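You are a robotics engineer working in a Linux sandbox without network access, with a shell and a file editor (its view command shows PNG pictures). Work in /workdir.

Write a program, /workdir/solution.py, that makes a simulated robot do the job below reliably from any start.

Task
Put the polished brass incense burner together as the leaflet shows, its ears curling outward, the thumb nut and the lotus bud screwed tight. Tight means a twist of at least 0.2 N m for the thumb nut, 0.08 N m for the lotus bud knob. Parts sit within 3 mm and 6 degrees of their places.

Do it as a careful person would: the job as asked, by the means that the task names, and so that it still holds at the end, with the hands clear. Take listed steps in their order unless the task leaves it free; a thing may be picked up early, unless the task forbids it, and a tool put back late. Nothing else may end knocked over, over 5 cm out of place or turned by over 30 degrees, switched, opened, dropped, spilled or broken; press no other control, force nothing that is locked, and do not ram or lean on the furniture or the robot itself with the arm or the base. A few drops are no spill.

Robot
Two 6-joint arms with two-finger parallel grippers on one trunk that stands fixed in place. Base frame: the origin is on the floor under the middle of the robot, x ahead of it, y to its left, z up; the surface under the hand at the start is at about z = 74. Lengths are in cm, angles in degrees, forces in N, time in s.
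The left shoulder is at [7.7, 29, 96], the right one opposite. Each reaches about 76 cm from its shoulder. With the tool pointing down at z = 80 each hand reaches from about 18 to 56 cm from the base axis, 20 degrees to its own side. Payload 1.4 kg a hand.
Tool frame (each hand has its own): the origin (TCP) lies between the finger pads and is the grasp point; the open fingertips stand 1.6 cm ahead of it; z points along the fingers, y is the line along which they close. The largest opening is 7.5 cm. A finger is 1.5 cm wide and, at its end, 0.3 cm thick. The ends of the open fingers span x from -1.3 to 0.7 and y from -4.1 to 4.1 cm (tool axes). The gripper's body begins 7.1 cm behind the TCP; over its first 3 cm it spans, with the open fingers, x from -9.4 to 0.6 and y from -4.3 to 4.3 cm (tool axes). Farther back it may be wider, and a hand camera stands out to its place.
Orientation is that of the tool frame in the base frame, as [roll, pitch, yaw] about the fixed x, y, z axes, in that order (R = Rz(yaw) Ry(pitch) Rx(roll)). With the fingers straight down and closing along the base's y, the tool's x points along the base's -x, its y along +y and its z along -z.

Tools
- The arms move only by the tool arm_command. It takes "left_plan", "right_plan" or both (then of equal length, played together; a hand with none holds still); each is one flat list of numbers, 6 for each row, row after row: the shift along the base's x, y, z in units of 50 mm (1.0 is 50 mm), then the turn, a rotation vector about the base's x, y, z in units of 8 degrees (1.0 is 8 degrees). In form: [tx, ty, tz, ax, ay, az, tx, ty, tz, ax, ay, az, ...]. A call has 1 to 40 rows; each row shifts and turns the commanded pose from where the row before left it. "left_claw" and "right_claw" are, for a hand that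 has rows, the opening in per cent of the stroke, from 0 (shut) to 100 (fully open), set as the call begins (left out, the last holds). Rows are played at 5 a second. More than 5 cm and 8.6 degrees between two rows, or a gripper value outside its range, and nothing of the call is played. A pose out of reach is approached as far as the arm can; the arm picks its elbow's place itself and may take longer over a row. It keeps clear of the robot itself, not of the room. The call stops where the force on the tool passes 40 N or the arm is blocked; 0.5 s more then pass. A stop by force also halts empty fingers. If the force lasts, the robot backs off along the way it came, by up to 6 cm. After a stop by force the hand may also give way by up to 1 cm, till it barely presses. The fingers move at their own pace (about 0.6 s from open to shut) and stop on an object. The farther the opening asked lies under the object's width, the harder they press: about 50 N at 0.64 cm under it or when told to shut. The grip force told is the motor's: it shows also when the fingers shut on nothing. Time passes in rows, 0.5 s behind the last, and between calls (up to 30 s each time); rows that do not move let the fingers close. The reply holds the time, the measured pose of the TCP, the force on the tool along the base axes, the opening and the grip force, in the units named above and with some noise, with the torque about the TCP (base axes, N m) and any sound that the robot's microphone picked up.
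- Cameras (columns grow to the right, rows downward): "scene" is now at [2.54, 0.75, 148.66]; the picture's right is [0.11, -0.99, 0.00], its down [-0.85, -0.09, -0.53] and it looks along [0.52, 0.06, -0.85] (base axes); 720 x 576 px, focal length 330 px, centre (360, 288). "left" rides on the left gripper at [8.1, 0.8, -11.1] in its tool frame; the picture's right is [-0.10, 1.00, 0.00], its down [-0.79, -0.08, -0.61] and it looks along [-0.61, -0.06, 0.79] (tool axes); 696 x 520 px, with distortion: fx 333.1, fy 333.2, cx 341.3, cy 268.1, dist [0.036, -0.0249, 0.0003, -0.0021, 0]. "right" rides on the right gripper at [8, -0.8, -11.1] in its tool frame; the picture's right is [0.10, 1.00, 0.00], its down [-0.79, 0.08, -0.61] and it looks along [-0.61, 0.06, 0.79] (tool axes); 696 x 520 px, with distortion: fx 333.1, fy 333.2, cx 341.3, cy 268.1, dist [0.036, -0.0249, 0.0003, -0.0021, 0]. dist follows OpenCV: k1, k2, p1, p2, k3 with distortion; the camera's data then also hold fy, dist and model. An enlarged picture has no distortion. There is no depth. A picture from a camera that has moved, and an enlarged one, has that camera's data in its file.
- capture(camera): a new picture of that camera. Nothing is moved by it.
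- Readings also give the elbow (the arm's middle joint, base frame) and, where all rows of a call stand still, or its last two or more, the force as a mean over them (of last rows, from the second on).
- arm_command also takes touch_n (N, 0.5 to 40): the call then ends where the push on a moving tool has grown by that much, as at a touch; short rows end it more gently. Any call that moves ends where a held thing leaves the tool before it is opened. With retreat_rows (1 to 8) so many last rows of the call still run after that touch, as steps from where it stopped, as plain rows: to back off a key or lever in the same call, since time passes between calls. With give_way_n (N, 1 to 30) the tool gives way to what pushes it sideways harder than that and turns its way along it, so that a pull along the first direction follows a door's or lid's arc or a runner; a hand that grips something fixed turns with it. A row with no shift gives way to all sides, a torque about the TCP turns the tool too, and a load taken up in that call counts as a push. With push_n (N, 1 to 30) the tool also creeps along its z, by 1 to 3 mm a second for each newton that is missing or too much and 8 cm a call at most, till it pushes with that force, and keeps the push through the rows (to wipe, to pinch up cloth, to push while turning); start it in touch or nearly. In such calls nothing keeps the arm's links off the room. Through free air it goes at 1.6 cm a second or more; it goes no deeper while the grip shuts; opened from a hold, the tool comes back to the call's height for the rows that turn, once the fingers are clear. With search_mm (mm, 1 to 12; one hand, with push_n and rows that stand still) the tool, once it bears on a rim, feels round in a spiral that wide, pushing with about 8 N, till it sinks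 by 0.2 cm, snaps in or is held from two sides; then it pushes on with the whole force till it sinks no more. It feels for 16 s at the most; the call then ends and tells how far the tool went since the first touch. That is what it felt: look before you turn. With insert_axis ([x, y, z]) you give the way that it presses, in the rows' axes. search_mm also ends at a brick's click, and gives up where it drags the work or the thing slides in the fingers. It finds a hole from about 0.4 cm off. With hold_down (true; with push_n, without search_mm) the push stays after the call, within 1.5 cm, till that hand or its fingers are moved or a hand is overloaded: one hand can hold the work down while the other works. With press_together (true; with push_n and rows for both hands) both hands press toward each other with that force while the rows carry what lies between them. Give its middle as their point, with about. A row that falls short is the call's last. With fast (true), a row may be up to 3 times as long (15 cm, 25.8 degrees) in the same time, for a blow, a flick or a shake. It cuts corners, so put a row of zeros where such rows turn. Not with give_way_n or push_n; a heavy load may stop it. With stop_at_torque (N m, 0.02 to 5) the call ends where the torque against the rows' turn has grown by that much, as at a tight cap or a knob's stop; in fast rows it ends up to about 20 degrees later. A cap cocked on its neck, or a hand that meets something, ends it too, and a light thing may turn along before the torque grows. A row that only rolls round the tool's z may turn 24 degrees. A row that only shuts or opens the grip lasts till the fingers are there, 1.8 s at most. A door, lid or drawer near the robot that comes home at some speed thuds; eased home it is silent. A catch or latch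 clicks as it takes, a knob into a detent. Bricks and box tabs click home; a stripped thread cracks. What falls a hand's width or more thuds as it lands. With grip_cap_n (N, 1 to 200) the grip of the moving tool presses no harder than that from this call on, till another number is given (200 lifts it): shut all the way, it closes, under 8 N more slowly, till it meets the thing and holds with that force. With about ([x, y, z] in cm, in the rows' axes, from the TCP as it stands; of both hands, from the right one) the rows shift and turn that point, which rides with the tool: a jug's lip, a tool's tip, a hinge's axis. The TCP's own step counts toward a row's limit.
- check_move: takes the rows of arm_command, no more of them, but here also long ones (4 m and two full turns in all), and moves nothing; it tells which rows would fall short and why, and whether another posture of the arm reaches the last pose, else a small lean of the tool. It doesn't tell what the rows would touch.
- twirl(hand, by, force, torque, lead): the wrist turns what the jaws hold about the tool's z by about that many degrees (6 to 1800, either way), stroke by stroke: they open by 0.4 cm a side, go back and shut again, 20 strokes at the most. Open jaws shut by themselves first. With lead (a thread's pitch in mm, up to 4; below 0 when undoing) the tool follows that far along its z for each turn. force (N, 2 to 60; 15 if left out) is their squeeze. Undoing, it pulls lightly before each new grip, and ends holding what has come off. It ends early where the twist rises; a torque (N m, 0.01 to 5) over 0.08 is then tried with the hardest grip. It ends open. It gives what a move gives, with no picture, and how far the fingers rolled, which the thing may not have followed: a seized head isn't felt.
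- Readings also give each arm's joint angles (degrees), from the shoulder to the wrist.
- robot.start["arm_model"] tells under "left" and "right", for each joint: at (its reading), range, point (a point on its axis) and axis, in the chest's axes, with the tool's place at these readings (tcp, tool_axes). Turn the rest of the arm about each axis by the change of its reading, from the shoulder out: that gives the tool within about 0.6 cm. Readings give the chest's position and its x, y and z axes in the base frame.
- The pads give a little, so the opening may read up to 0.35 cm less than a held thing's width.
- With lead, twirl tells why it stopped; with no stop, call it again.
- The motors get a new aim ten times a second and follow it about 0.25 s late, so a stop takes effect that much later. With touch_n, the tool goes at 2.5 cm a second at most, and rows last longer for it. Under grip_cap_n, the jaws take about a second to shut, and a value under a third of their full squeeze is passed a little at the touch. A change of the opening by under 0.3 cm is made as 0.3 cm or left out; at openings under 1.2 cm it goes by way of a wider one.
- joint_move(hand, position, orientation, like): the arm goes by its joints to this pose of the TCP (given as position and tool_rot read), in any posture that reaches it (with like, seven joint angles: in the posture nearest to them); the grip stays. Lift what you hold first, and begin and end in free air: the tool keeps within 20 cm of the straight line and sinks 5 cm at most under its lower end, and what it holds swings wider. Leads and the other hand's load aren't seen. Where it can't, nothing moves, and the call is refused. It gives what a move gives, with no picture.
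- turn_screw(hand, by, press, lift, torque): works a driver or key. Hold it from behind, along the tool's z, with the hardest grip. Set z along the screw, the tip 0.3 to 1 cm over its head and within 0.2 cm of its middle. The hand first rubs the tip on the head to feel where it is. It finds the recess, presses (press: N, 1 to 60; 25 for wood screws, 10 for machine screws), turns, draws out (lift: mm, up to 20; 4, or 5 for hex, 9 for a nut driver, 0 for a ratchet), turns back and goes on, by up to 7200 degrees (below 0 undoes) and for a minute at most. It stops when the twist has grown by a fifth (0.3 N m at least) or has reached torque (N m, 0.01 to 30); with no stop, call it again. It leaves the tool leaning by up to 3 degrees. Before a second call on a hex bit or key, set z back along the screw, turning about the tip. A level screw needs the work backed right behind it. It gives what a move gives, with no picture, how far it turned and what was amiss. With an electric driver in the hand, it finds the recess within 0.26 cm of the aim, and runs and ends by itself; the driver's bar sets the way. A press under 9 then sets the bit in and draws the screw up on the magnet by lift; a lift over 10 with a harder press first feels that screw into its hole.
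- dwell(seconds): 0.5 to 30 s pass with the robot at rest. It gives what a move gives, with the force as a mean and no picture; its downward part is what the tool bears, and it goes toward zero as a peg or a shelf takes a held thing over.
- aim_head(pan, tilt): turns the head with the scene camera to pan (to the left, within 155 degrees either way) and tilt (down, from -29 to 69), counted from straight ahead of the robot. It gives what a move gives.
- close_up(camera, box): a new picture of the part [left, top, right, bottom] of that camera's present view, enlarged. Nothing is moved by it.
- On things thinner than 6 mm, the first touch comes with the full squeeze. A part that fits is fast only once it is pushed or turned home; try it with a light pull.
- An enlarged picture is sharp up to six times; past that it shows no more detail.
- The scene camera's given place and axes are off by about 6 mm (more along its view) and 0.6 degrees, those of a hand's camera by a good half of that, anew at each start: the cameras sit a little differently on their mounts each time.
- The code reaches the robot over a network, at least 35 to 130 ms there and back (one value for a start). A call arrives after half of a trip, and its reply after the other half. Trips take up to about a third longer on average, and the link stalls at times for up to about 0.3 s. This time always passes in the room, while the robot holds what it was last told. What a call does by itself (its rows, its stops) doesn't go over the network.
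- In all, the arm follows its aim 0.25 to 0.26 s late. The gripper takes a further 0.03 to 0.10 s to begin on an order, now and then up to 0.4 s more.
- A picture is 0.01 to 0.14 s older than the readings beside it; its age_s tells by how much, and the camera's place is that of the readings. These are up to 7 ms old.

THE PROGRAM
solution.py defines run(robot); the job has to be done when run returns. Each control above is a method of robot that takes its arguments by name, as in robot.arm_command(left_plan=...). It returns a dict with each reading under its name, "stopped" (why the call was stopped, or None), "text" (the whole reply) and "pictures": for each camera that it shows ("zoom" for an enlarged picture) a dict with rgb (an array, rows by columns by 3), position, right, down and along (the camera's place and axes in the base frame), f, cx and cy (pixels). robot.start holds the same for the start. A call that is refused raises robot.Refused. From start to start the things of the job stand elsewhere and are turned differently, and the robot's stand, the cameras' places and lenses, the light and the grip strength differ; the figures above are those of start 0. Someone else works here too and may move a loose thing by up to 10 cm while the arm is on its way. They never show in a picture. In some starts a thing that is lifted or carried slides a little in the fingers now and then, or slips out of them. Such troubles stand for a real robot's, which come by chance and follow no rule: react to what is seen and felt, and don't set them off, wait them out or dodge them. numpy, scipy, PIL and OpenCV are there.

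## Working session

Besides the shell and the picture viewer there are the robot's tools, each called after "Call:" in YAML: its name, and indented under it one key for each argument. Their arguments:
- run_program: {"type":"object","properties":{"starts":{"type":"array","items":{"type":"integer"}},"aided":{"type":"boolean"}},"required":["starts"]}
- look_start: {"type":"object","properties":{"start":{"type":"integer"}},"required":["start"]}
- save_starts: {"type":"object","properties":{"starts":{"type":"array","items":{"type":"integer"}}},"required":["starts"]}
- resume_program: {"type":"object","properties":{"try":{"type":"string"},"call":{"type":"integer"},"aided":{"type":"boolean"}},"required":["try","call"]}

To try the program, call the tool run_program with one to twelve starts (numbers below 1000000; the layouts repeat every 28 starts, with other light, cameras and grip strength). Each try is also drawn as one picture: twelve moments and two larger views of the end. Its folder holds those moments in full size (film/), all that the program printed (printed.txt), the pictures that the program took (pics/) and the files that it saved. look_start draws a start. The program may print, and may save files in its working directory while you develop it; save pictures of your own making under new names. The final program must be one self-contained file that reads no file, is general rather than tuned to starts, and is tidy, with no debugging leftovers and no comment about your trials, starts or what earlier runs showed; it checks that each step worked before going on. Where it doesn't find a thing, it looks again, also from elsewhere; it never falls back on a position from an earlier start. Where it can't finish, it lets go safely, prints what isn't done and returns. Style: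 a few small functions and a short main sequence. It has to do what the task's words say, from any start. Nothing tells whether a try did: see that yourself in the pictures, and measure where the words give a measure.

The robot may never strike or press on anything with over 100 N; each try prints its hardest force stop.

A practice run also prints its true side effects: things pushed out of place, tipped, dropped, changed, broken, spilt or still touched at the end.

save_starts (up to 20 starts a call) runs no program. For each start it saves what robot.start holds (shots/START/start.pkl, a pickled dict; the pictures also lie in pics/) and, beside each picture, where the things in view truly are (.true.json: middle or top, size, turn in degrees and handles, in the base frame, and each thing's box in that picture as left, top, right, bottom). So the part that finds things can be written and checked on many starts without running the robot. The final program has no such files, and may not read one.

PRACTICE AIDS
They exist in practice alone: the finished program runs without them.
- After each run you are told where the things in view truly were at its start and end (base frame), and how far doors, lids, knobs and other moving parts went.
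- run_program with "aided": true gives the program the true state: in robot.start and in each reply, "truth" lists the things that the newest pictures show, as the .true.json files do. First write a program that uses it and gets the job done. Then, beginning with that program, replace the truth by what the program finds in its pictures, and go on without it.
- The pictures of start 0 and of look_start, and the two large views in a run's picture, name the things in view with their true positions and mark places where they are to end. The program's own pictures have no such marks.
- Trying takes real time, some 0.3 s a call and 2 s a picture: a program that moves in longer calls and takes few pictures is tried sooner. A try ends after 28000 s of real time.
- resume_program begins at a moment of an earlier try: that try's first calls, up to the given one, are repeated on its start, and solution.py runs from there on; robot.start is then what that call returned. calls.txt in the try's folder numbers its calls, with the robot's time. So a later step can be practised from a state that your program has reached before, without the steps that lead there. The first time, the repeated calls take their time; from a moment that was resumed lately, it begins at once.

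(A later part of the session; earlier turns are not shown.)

```bash
cd /workdir; wc -l src/*.py; cat src/d_arm.py
```

```text
   59 src/a_geo.py
  227 src/b_vis.py
  163 src/c_parts.py
   92 src/c_z_find.py
  248 src/d_arm.py
   83 src/d_b_sight.py
  188 src/e_plan.py
  466 src/f_job.py
   46 src/g_run.py
   55 src/x_dbg.py
 1627 total


# The arms

STIFFNESS = np.array([80, 80, 80, 10, 10, 10])  # N m a radian
PLAY = np.radians([0.3, 0.8, 0.65, 0.6, 0.5, 0.5])  # how far friction lets each joint rest from its aim
LIMITS = np.radians([[-130, -80, 12, -70, -85, -116], [130, 110, 158, 101, 85, 116]])
FADE = np.array([2.3, -2.0, 1.75, -1.5, 1.25, -1.0, 0.8, -0.55, 0.3, 0])
PALM = Mesh(*[box(10, 8.6, z, z + 1.95, -4.4) for z in (-11, -9.05)], *[box(7, 7, z, z + 3, -4.4) for z in (-20, -17, -14)],
            box(4, 4.6, -14, -9.7, 8.4), box(6, 3, -13, -10, 3.5))
CORNERS = np.array([(x, side * y, z) for side in (-1, 1) for x, y, z in ((-9.4, 4.3, -7.1), (10.4, 2.3, -9.7), (10.4, 2.3, -14),
                                                                         (-7.9, 3.5, -20), (-0.9, 3.5, -20))])
BULK = [(8.4, 0, -12, 4.5), (-4.4, 0, -9, 7), (-4.4, 0, -16, 5.5)]  # balls round the camera, the palm and the wrist
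TIPS = np.array([(x, side * y, z) for side in (-1, 1) for x, y, z in ((0, 2.8, 1.5), (-9, 5, -5.7))])
PLATFORM = (16, 85.5)  # x and z of the top front edge of what the arms stand on


class Trouble(Exception):
    """A step that didn't work."""


class Linkage:
    """An arm's geometry. Its angles (radians): heading, shoulder, elbow, wrist pitch, wrist yaw and roll."""

    def __init__(self, start, side):
        model = start["arm_model"][side]
        p, axis = np.array(model["point"]) + start["chest position"], np.array(model["axis"][6])
        hub = p[6] + axis * ((p[5] - p[6]) @ axis)
        tool = pose(np.add(model["tcp"], start["chest position"]), np.transpose(model["tool_axes"]))
        self.base, self.hub = np.r_[p[0, :2], p[1, 2]], apply(inv(tool), hub)
        self.lengths = norm(np.diff([self.base, p[1], p[3], p[4], hub], axis=0), axis=1)

    def tool(self, q):
        T = pose(self.base)
        for axis, angle, link in zip((Z, Y, Y, Y, X, Z), q, (*np.array([X, Z, Z, Z]) * self.lengths[:, None], 0 * Z, -self.hub)):
            T = T @ pose(rotation=turn(axis, np.degrees(angle))) @ pose(link)
        return T

    def facing(self, T):
        """The turn about the vertical that gives the arm its heading, for one pose or for a stack of them."""
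        way = unit((T[..., :3, :3] @ self.hub + T[..., :3, 3] - self.base) * [1, 1, 0])
        return np.stack([way, way[..., [1, 0, 2]] * [-1, 1, 0], 0 * way + Z], -1)

    def angles(self, T):
        """The angles for one pose or for a stack of them."""
        offset, upper, fore, wrist = self.lengths
        x, y, z = np.moveaxis(T[..., :3, :3] @ self.hub + T[..., :3, 3] - self.base, -1, 0)
        R = np.moveaxis(self.facing(T).swapaxes(-1, -2) @ T[..., :3, :3], (-2, -1), (0, 1))
        pitch, yaw, roll = np.arctan2(R[0, 2], R[2, 2]) % (2 * np.pi), np.arcsin(-R[1, 2].clip(-1, 1)), np.arctan2(R[1, 0], R[1, 1])
        r, z = np.hypot(x, y) - offset - wrist * np.sin(pitch), z - wrist * np.cos(pitch)
        elbow = np.arccos(np.clip((r * r + z * z - upper ** 2 - fore ** 2) / (2 * upper * fore), -1, 1))
        shoulder = np.arctan2(r, z) - np.arctan2(fore * np.sin(elbow), upper + fore * np.cos(elbow))
        return np.stack([np.arctan2(y, x), shoulder, elbow, pitch - shoulder - elbow, yaw, roll], -1)

    def forearm(self, T):
        """Points along the middle of the forearm and of the wrist."""
        q = self.angles(T)
        pitches = np.cumsum(q[1:4])
        r, z = np.cumsum(self.lengths[1:] * [np.sin(pitches), np.cos(pitches)], axis=1) + [[self.lengths[0]], [0]]
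        elbow, wrist, hub = self.base + np.c_[r * np.cos(q[0]), r * np.sin(q[0]), z]
        return np.r_[np.linspace(elbow, wrist, 7), np.linspace(wrist, hub, 3)]

    def clearance(self, tree, points, T):
        """How far points of the tool's frame, and the forearm, stay from the points in the tree, up to 4 cm."""
        return min(4, tree.query(apply(T, points), distance_upper_bound=4)[0].min(),
                   tree.query(self.forearm(T), distance_upper_bound=8)[0].min() - 4)

    def jacobian(self, q):
        T = self.tool(q)
        return np.array([difference(T, self.tool(q + 1e-4 * e)) / 1e-4 for e in np.eye(6)]).T


class Hand(Linkage):
    """An arm with its gripper and camera. Poses given to it and by it are true ones, as the cameras see them."""

    def __init__(self, robot, side):
        super().__init__(robot.start, side)
        self.robot, self.side, self.lens = robot, side, robot.start["pictures"][side]
        self.note(robot.start)
        self.mount = inv(self.read) @ View(self.lens).read
        self.aim, self.droop, self.error = self.angles(self.read), np.zeros(6), np.zeros(6)
        self.held, self.grasp, self.empty_droop = None, None, np.zeros(6)

    def note(self, reply):
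        self.read = pose(reply[self.side + "_position"],
                         Rot.from_euler("xyz", reply[self.side + "_tool_rot"], degrees=True).as_matrix())
        self.gap, self.reply = reply[self.side + "_finger_gap"], reply

    def offset(self, T, read, sign):
        """T moved by the error of the readings, which turns with the arm's heading."""
        facing, T = self.facing(read), T.copy()
        T[..., :3, 3] += facing @ self.error[:3] * sign
        T[..., :3, :3] = facing @ Rot.from_rotvec(sign * self.error[3:]).as_matrix() @ facing.swapaxes(-1, -2) @ T[..., :3, :3]
        return T

    def pose(self):
        return self.offset(self.read, self.read, 1)

    def joints(self, T):
        """The joint readings at which the tool is truly at T."""
        return self.angles(self.offset(T, self.offset(T, self.offset(T, T, -1), -1), -1))

    def ease(self, T):
        """How far the poses are from the arm's limits, from the table and from the robot's own platform; 1 is ample."""
        q = np.stack([self.angles(T), self.joints(T)])
        room = np.degrees(np.minimum(q - LIMITS[0] - np.radians([0, 0, 12, 0, 0, 0]), LIMITS[1] - q)).min((0, -1))
        x, y, z = np.moveaxis(T[..., :3, :3] @ np.r_[TIPS, CORNERS].T + T[..., :3, 3:], -2, 0)
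        away = np.hypot(x - self.base[0], y - self.base[1]).min(-1)
        above = np.maximum(x - PLATFORM[0], z - PLATFORM[1]).min(-1)
        return np.min([room / 12, z[..., len(TIPS):].min(-1) - TABLE - 0.7, (away - 12) / 4, (above - 1) / 2], axis=0)

    def effort(self, T):
        """How far the joints have to go to the poses."""
        return 0.1 * np.abs(self.joints(T) - self.aim).sum(-1)

    def cloud(self, gap):
        """Points on the gripper and on what it holds, in the tool's frame."""
        load = [apply(inv(self.grasp), self.held.shape.cloud)] if self.held else []
        return np.concatenate([Mesh(*fingers(gap)).cloud, PALM.cloud, *load])

    def bearing(self, T, point, load):
        """What the joint aims need on top to bear a load (N) that hangs at a point of the tool's frame."""
        return self.jacobian(self.joints(T)).T @ np.r_[Z, np.cross(T[:3, :3] @ point, Z)] * load / 100 / STIFFNESS

    def aim_for(self, T):
        """The joint aims that bring the tool to T under its load."""
        extra = self.bearing(T, apply(inv(self.grasp), self.held.shape.middle), self.held.weight) if self.held else 0
        return np.clip(self.joints(T) + self.droop + extra, *LIMITS)

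    def shake(self, q):
        """A step of every joint through its friction, signed so that the tool stays nearly still."""
        steps = PLAY * (np.indices([2] * 6).reshape(6, -1).T * 2 - 1)[32:]
        return steps[norm(steps @ self.jacobian(q)[:3].T, axis=1).argmin()]

    def call(self, control, **arguments):
        try:
            self.note(getattr(self.robot, control)(**arguments))
        except self.robot.Refused as refusal:
            raise Trouble(f"the {self.side} arm refused a move ({refusal})")

    def play(self, aims, gap=None, **options):
        """Plays joint aims, one a row, the fingers going to the gap. Tells whether an asked-for stop ended it."""
        if gap is not None:
            options[self.side + "_claw"] = float(np.clip(gap / 0.075, 0, 100))
        path = [self.aim]
        for q in np.clip(aims, *LIMITS):
            step = norm(difference(self.tool(path[-1]), self.tool(q)).reshape(2, 3), axis=1) / [4.5, np.radians(8.2)]
            path += list(np.linspace(path[-1], q, int(step.max() / (3 if "fast" in options else 1)) + 2)[1:])
        for first in range(1, len(path), 40):
            batch = path[first:first + 40]
            tools = [self.tool(q) for q in (self.aim, *batch)]
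            rows = np.array([difference(A, B) for A, B in zip(tools, tools[1:])]) / np.repeat([5, np.radians(8)], 3)
            self.call("arm_command", **{self.side + "_plan": rows.ravel().tolist()}, **options)
            self.aim = self.angles(self.read) if self.reply["stopped"] else batch[-1]
            dbg_reply(self)  # dbg
            if self.reply["stopped"] and "torque" not in self.reply["stopped"]:
                raise Trouble(f"the {self.side} arm was {self.reply['stopped']}")
            if self.reply["stopped"]:
                return True
        return False

    def paced(self, poses, step):
        """Joint aims along the poses that start and end gently, at most step cm apart."""
        aims = np.array([self.aim, *map(self.aim_for, poses)])
        tools = [self.tool(q) for q in aims]
        moves = np.array([difference(A, B) for A, B in zip(tools, tools[1:])])
        way = np.cumsum(np.r_[0, np.maximum(norm(moves[:, :3], axis=1) / step, np.degrees(norm(moves[:, 3:], axis=1)) / 7) + 1e-6])
        count = int(way[-1]) + 4
        speed = np.minimum(1, np.minimum(np.arange(1, count + 1), np.arange(count, 0, -1)) / 3)
        return np.array([np.interp(np.cumsum(speed) / speed.sum() * way[-1], way, q) for q in aims.T]).T

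    def settle(self, aims):
        """Plays the aims and shakes the joints loose at the last."""
        self.play([*aims, *(aims[-1] + FADE[:, None] * self.shake(aims[-1]))])

    def move(self, poses, step=2.5, gain=1.0):
        """Goes along the poses. That share of what it then misses the last by is learnt as droop."""
        self.settle(self.paced(poses, step))
        miss = np.clip(self.joints(poses[-1]), *LIMITS) - self.angles(self.read)
        if gain and np.abs(miss).max() > np.radians(6):
            dbg('held up', np.degrees(miss), np.degrees(self.aim), self.reply[self.side + '_ft_force'], self.read[:3, 3])  # dbg
            raise Trouble(f"the {self.side} arm is held up on its way")
        self.droop = np.clip(self.droop + gain * miss, -0.045, 0.045)

    def height(self, seat):
        """How far the held part is over the seat."""
        return (self.pose() @ inv(self.grasp) - seat)[2, 3]

    def line(self, T):
        start = self.pose()
        return [nudged(start, t * difference(start, T)) for t in (0.25, 0.5, 0.75, 1)]

    def reach(self, T, within=0.1, step=1.5):
        for gain in (0.8, 0.5, 0.4):
            self.move(self.line(T), step, gain)
            if norm(difference(self.pose(), T) * [1, 1, 0.5, 6, 6, 6]) < within:
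                break

    def rub(self, T, radius=0.5, press=2):
        """Presses the held part lightly down and goes round the pose in a spiral that ends in its middle."""
        ways, push = np.sqrt(np.r_[0, np.linspace(0, 1, 28), 0]), self.bearing(T, inv(self.grasp)[:3, 3], -press)
        self.settle([self.aim_for(pose(radius * way * turn(Z, 1080 * way) @ X) @ T) + push for way in ways])

    def grip(self, gap, force=200):
        self.play([self.aim] * 5, gap, grip_cap_n=force)

    def holds(self, part):
        return part.thinnest - 0.45 < self.gap < part.width + 0.4 and self.reply[self.side + "_gripper_force"] > 10

    def check_grip(self, part):
        if not self.holds(part):
            self.call("dwell", seconds=1)
        if not self.holds(part):
            dbg('no grip', self.gap, self.reply[self.side + "_gripper_force"], self.reply[self.side + "_ft_force"])  # dbg
            raise Trouble(f"the {part.name} is not in the fingers")

    def take(self, part, grasp):
        self.held, self.grasp, self.empty_droop = part, grasp, self.droop.copy()

    def unload(self):
        self.held, self.droop = None, self.empty_droop

    def picture(self, points, margin):
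        """An enlarged picture that holds the points, with margin cm round them."""
        local = apply(inv(self.pose() @ self.mount), points)
        size, f = np.array(self.lens["rgb"].shape[1::-1]), self.lens["f"]
        uv = np.clip(f * local[:, :2] / np.maximum(local[:, 2:], 3) + [self.lens["cx"], self.lens["cy"]], 0, size)
        scale = f / local[:, 2].mean()
        half = size * np.clip((np.maximum(np.ptp(uv, axis=0) / 2 + margin * scale, 5.5 * scale) / size).max(), 1 / 12, 0.5)
        middle = np.clip((uv.min(0) + uv.max(0)) / 2, half, size - half)
        view = View(self.robot.close_up(camera=self.side, box=np.r_[middle - half, middle + half].astype(int).tolist())["pictures"]["zoom"])
        view.T = self.pose() @ self.mount
        view.fingers = Rider(view, Mesh(*fingers(self.gap)), self.pose())
        view.gap = self.gap  # dbg
        return view

    def learn(self, view):
        """Takes the error of the readings from a view whose true pose has been found."""
        self.error = (difference(self.read, view.fingers.T).reshape(2, 3) @ self.facing(self.read)).ravel()

    def calibrate(self):
        """Finds where the camera sits on the gripper, from its picture of the open fingers."""
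        view = self.picture(apply(self.pose(), [(0, -3, -1), (0, 3, 1)]), 2.5)
        body = Body(view.fingers.mesh)
        body.T = likeliest(view, body, [pose(d * view.T[:3, 2]) @ self.pose() for d in np.arange(-1, 1.1, 0.25)], (), 1.2)[0]
        if fit([view], [body], {body: doubt(0.3, 0.3, 0.3, 0.3)}, (), (8, 5, 3)).share > 0.6:
            self.mount = inv(body.T) @ view.T
        dbg('calibrate', self.side, (inv(self.pose()) @ body.T)[:3, 3])  # dbg
```

```bash
cd /workdir; cat src/e_plan.py
```

```text
# Planning grasps

STROKE = 190  # degrees that a part is screwed at one grip
PITCH, THREAD = 0.1, 0.7  # of both threads: a turn, and how high a part sits on its stud before it takes
ASIDE = 6  # how far to one side a hand looks from, if it would see only the edge of a thing
Plan = namedtuple("Plan", "merit effort regrips hand start take grasp use goal")


def aimed(place, yaw, lean=0):
    """The tool pointing down at a place, leaning forward along the yaw."""
    return pose(place, turn(Z, yaw) @ turn(Y, -lean) @ DOWN)


def opening(part):
    return part.width + 2.2


def handiness(hand, part, poses, grasps, back, up, slack=0, tree=None):
    """How easily the hand holds the part at each pose (rows) by each grasp (columns), and draws back or goes up from there
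    by so much. 1 is ample, below 0 it can't. The fingers may reach below the part by the slack. With a tree of obstacles,
    their rough distance from the gripper counts too."""
    foot = (poses[:, 2, :3] @ part.mesh.cloud.T + poses[:, 2, 3:]).min(1) - slack
    if part.flat:
        foot = np.minimum(foot - 0.3, TABLE + 2)
    corners = np.concatenate(fingers(opening(part))).reshape(-1, 3)
    lowest = np.array([(poses[:, 2, :3] @ apply(grasp, corners).T).min(1) + poses[:, 2, 3] for grasp in grasps])
    merit = np.where(poses[:, 2, :3] @ grasps[:, :3, 2].T > 0, -1, np.minimum(1.2, 4 * (lowest - foot).T))
    for away in (lambda T: T, lambda T: backed(T, back), lambda T: raised(T, up))[:2 + (up > 0)]:
        for i, j in np.array_split(np.argwhere(merit > 0).T, 1 + merit.size // 300000, axis=1):
            tools = away(poses[i] @ grasps[j])
            merit[i, j] = np.minimum(merit[i, j], hand.ease(tools))
            for *centre, radius in BULK * (tree is not None):
                merit[i, j] = np.minimum(merit[i, j], tree.query(tools[:, :3] @ [*centre, 1], distance_upper_bound=9)[0] - radius)
    return merit


def seat_handiness(hand, part, seats):
    """The same at the seats. There the wrist keeps to its own side, away from the other hand, and a part that is
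    screwed is held from straight above, at the start of a stroke."""
    tools = seats[:, None] @ part.grasps
    inward = -np.sign(hand.base[1]) * (tools[..., 1, :3] @ hand.hub + tools[..., 1, 3] - seats[:, None, 1, 3])
    merit = np.minimum(handiness(hand, part, seats, part.grasps, 3, part.entry + 2), (8 - inward) / 3)
    merit[:, part.uses != SEAT] = -1
    if part.twist:
        roll = hand.joints(tools.reshape(-1, 4, 4))[:, 5].reshape(merit.shape)
        merit[(part.grasps[:, 2, 2] > -0.999) | (np.abs(np.degrees(roll) + STROKE / 2) > 8)] = -1
    return merit


def roomiest(hand, tree, points, tools, merit, effort, ample):
    """Of the tool poses, the best in merit less effort, once the clearance there and on the way in counts too.
    Gives (merit, effort, index)."""
    best = (-1, 9, 0)
    for i in np.argsort(effort - merit):
        if merit[i] > max(0, best[0] - best[1] + effort[i]):
            room = min(hand.clearance(tree, points, backed(tools[i], back)) - margin for back, margin in ((0, 0.3), (5.5, 1.2))) / ample
            best = max(best, (min(merit[i], room), effort[i], i), key=lambda b: b[0] - b[1])
    return best


def best_grasp(hand, part, tree, goals, worth, regrips):
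    """The hand's best plan to take the part to one of the goals, given their worth for each grasp."""
    starts = np.array(spun(part.T, part.symmetry))
    skew = norm(part.takes[:, :3, 1] - part.grasps[:, :3, 1], axis=1)
    plain = np.where((part.uses == SEAT) | (part.mesh is part.shape), 1.2 / (1 + 4 * skew), -1)
    first = np.minimum(handiness(hand, part, starts, part.takes, 5.5, 0), plain)
    wide, narrow = hand.cloud(opening(part)), hand.cloud(part.width + 0.8)
    points, ample = (wide, 2.3) if regrips else (narrow[narrow[:, 2] < -0.5], 0.6)
    best, bound = Plan(-1, 0, regrips, hand, *[None] * 5), np.minimum(first.max(0), worth.max(0))
    leaning = 0.2 * (np.where(part.uses == SEAT, part.grasps[:, 2, 2], part.takes[:, :3, 2] @ part.T[2, :3]) + 1)
    way = 0.008 * (regrips > 0) * norm(goals[:, :3, 3] - part.middle(), axis=1)
    for j in np.argsort(leaning - bound)[:300]:
        if bound[j] > max(0, best.merit - best.effort + leaning[j]):
            picks, ends = starts @ part.takes[j], goals @ part.grasps[j]
            a = roomiest(hand, tree, wide, picks, first[:, j], hand.effort(picks), 1.0)
            b = roomiest(hand, tree, points, ends, worth[:, j], way + 0.05 * np.abs(hand.joints(ends)[:, 4:]).sum(1), ample)
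            if part.uses[j] == OFFER and not regrips:
                b = worth[:, j].max(), 0.3, 0
            plan = Plan(min(a[0], b[0]), a[1] + b[1] + leaning[j], regrips, hand, starts[a[2]], part.takes[j], part.grasps[j],
                        part.uses[j], goals[b[2]])
            if plan.merit > 0 and (best.grasp is None or plan.merit - plan.effort > best.merit - best.effort):
                best = plan
    return best


def edge_on(plan, part):
    """Whether the fingers close on the faces of a flat part, of which their camera then sees only the edge."""
    return part.flat and abs(plan.take[1, 1]) > 0.8


def vantage(plan, part, tree):
    """The tool's pose for the look before the take."""
    hand, T = plan.hand, backed(plan.start @ plan.take, 5.5)
    poses = [T @ pose(side * ASIDE * edge_on(plan, part) * Y) for side in (-1, 1)]
    return max(poses, key=lambda T: min(hand.ease(T), hand.clearance(tree, hand.cloud(hand.gap), T) / 2))


def settled(part, T):
    """The pose that the part comes to rest in when it is let go on the table at T."""
    rests = [R for mesh, rotation, _ in part.rests if mesh is part.shape for R in resting(mesh, rotation, range(0, 360, 5))]
    rest = min(rests, key=lambda R: norm((R - T)[:3, :3]) + 0.7 * apply(R, part.shape.cloud)[:, 2].max())
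    return pose([*apply(T, part.shape.middle)[:2], TABLE]) @ rest


def spread(poses, part, tree, spots):
    """The poses, which are given round the origin, moved to each spot of the table that has room for the part."""
    moved = [pose(spot) @ np.array(poses) for spot in spots if tree.query(spot)[0] > 5 + part.shape.size / 2]
    return np.reshape(moved, (-1, *np.shape(poses)[1:]))


def lay_downs(part, rotations, tree, spots):
    """Poses on bare table in which the part can be set down, turned in one of those ways, and the poses it then rests in."""
    poses = [T for rotation in rotations for T in resting(part.shape, rotation, range(0, 360, 20))]
    pairs = np.reshape([(T, raised(settled(part, T), -TABLE)) for T in poses], (-1, 2, 4, 4))
    return spread(pairs, part, tree, spots).swapaxes(0, 1)


def nearest_lay_down(hand, tree, spots):
    """The nearest pose on bare table in which the hand can set down what it holds, if need be just as it holds it."""
    part = hand.held
    for rotations, slack in product((part.lays, [(hand.pose() @ inv(hand.grasp))[:3, :3]]), (0, 1)):
        places = raised(lay_downs(part, rotations, tree, spots)[0], slack)
        merit = handiness(hand, part, places, hand.grasp[None], 5.5, 0, slack)[:, 0]
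        merit, _, best = roomiest(hand, tree, hand.cloud(opening(part)), places @ hand.grasp, merit, hand.effort(places @ hand.grasp), 2.3)
        if merit > 0.2:
            return raised(places[best], -slack)
    raise Trouble(f"there is no room to set the {part.name} down")


def taking_worth(giver, hand, seats):
    """What each grasp (columns) is worth to the hand for each seat (rows), while the giver holds the part."""
    part = giver.held
    gripper = cKDTree(apply(giver.grasp, Mesh(*fingers(giver.gap), *PALM.stacks).cloud))
    worth, points = seat_handiness(hand, part, seats), hand.cloud(opening(part))
    for j in np.flatnonzero(part.uses == SEAT):
        worth[:, j] = np.minimum(worth[:, j], gripper.query(apply(part.takes[j], points))[0].min() - 1.5)
    return worth


def meeting(giver, hand, tree, seats, spots):
    """The giver's pose, over bare table, in which the hand best takes the part from it for one of the seats."""
    part, side, worth = giver.held, np.sign(giver.base[1]), taking_worth(giver, hand, seats).max(0)
    tools = spread([T for height, yaw, lean in product((13, 19), (45, 70, 95, 120), (25, 45, 65, 85))
                    for T in spun(aimed(height * Z, -side * yaw, lean), range(0, 360, 20))], part, tree, spots)
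    holds = np.argsort(-worth)[:30]
    takes = np.minimum(handiness(hand, part, tools @ inv(giver.grasp), part.takes[holds], 5.5, 0, tree=tree), worth[holds]).max(1)
    merit = np.min([takes, giver.ease(tools), giver.ease(backed(tools, 5.5))], axis=0)
    effort = giver.effort(tools) / 3 + np.abs(tools[:, 1:3, 3] - [0, TABLE]).sum(1) / 100
    merit, _, best = roomiest(giver, tree, giver.cloud(giver.gap), tools, merit, effort, 2.3)
    dbg('meeting', round(float(merit), 2), np.round(np.max(worth), 2), merit > 0 and (tools[best][:3, 3], np.degrees(giver.joints(tools[best])).round()))  # dbg
    if merit < 0.1:
        raise Trouble(f"there is no room to hand the {part.name} over")
    return tools[best]


def evened(part):
    """The part's pose, made level if it is a flat thing that seems to lie nearly so: a small tilt hardly shows."""
    normal = part.T[:3, 1] * np.sign(part.T[2, 1])
    lies = part.flat and normal[2] > 0.975 and part.middle()[2] < TABLE + 3
    return about(part.middle(), Rot.from_rotvec(np.cross(normal, Z) * lies).as_matrix()) @ part.T


def settable(part, poses):
    """Whether the part can go to its seat from each of the poses: a slot's direction shows only from above."""
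    return (poses[..., 2, 2] > 0.8) | (part.symmetry is not BOTH)


def best_plan(part, hands, free, tree, seats, spots, most):
    """The next grasp for one of the free hands. It takes the part to a seat or to the other hand or, where that is too awkward,
    to a place on the table from which it gets there with the fewest new grips; with no more than most, if it can."""
    worth = {hand: seat_handiness(hand, part, seats) for hand in hands}
    worth = {hand: np.where(part.uses == OFFER, min(0.7, worth[other].max()), worth[hand]) for hand, other in (hands, hands[::-1])}
    plans = [best_grasp(hand, part, tree, seats, worth[hand] * settable(part, part.T), 0) for hand in free]
    places, rests = lay_downs(part, part.lays, tree, spots)
    if max(plan.merit for plan in plans) < 0.45 and len(places):
        holds = {hand: handiness(hand, part, places, part.grasps, 5.5, 0, 0.5 * part.flat) for hand in hands}
        takes = {hand: handiness(hand, part, rests, part.takes, 5.5, 0, tree=tree) for hand in hands}
        for regrips in (1, 2, 3):
            value = np.max([np.minimum(takes[hand], worth[hand].max(0)).max(1) for hand in hands], axis=0)
            value *= settable(part, rests) | (regrips > 1)
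            worth = {hand: np.minimum(holds[hand], value[:, None]) for hand in hands}
            plans += [best_grasp(hand, part, tree, places, worth[hand], regrips) for hand in free]
            if max(plan.merit for plan in plans) > 0.6:
                break
    dbg('plans', [round(float(p.merit), 2) for p in plans], level=2)  # dbg
    return max(plans, key=lambda p: min(p.merit, 0.7) - 0.25 * (p.regrips + (p.regrips > most)) - 0.3 * p.effort - 9 * (p.grasp is None))
```

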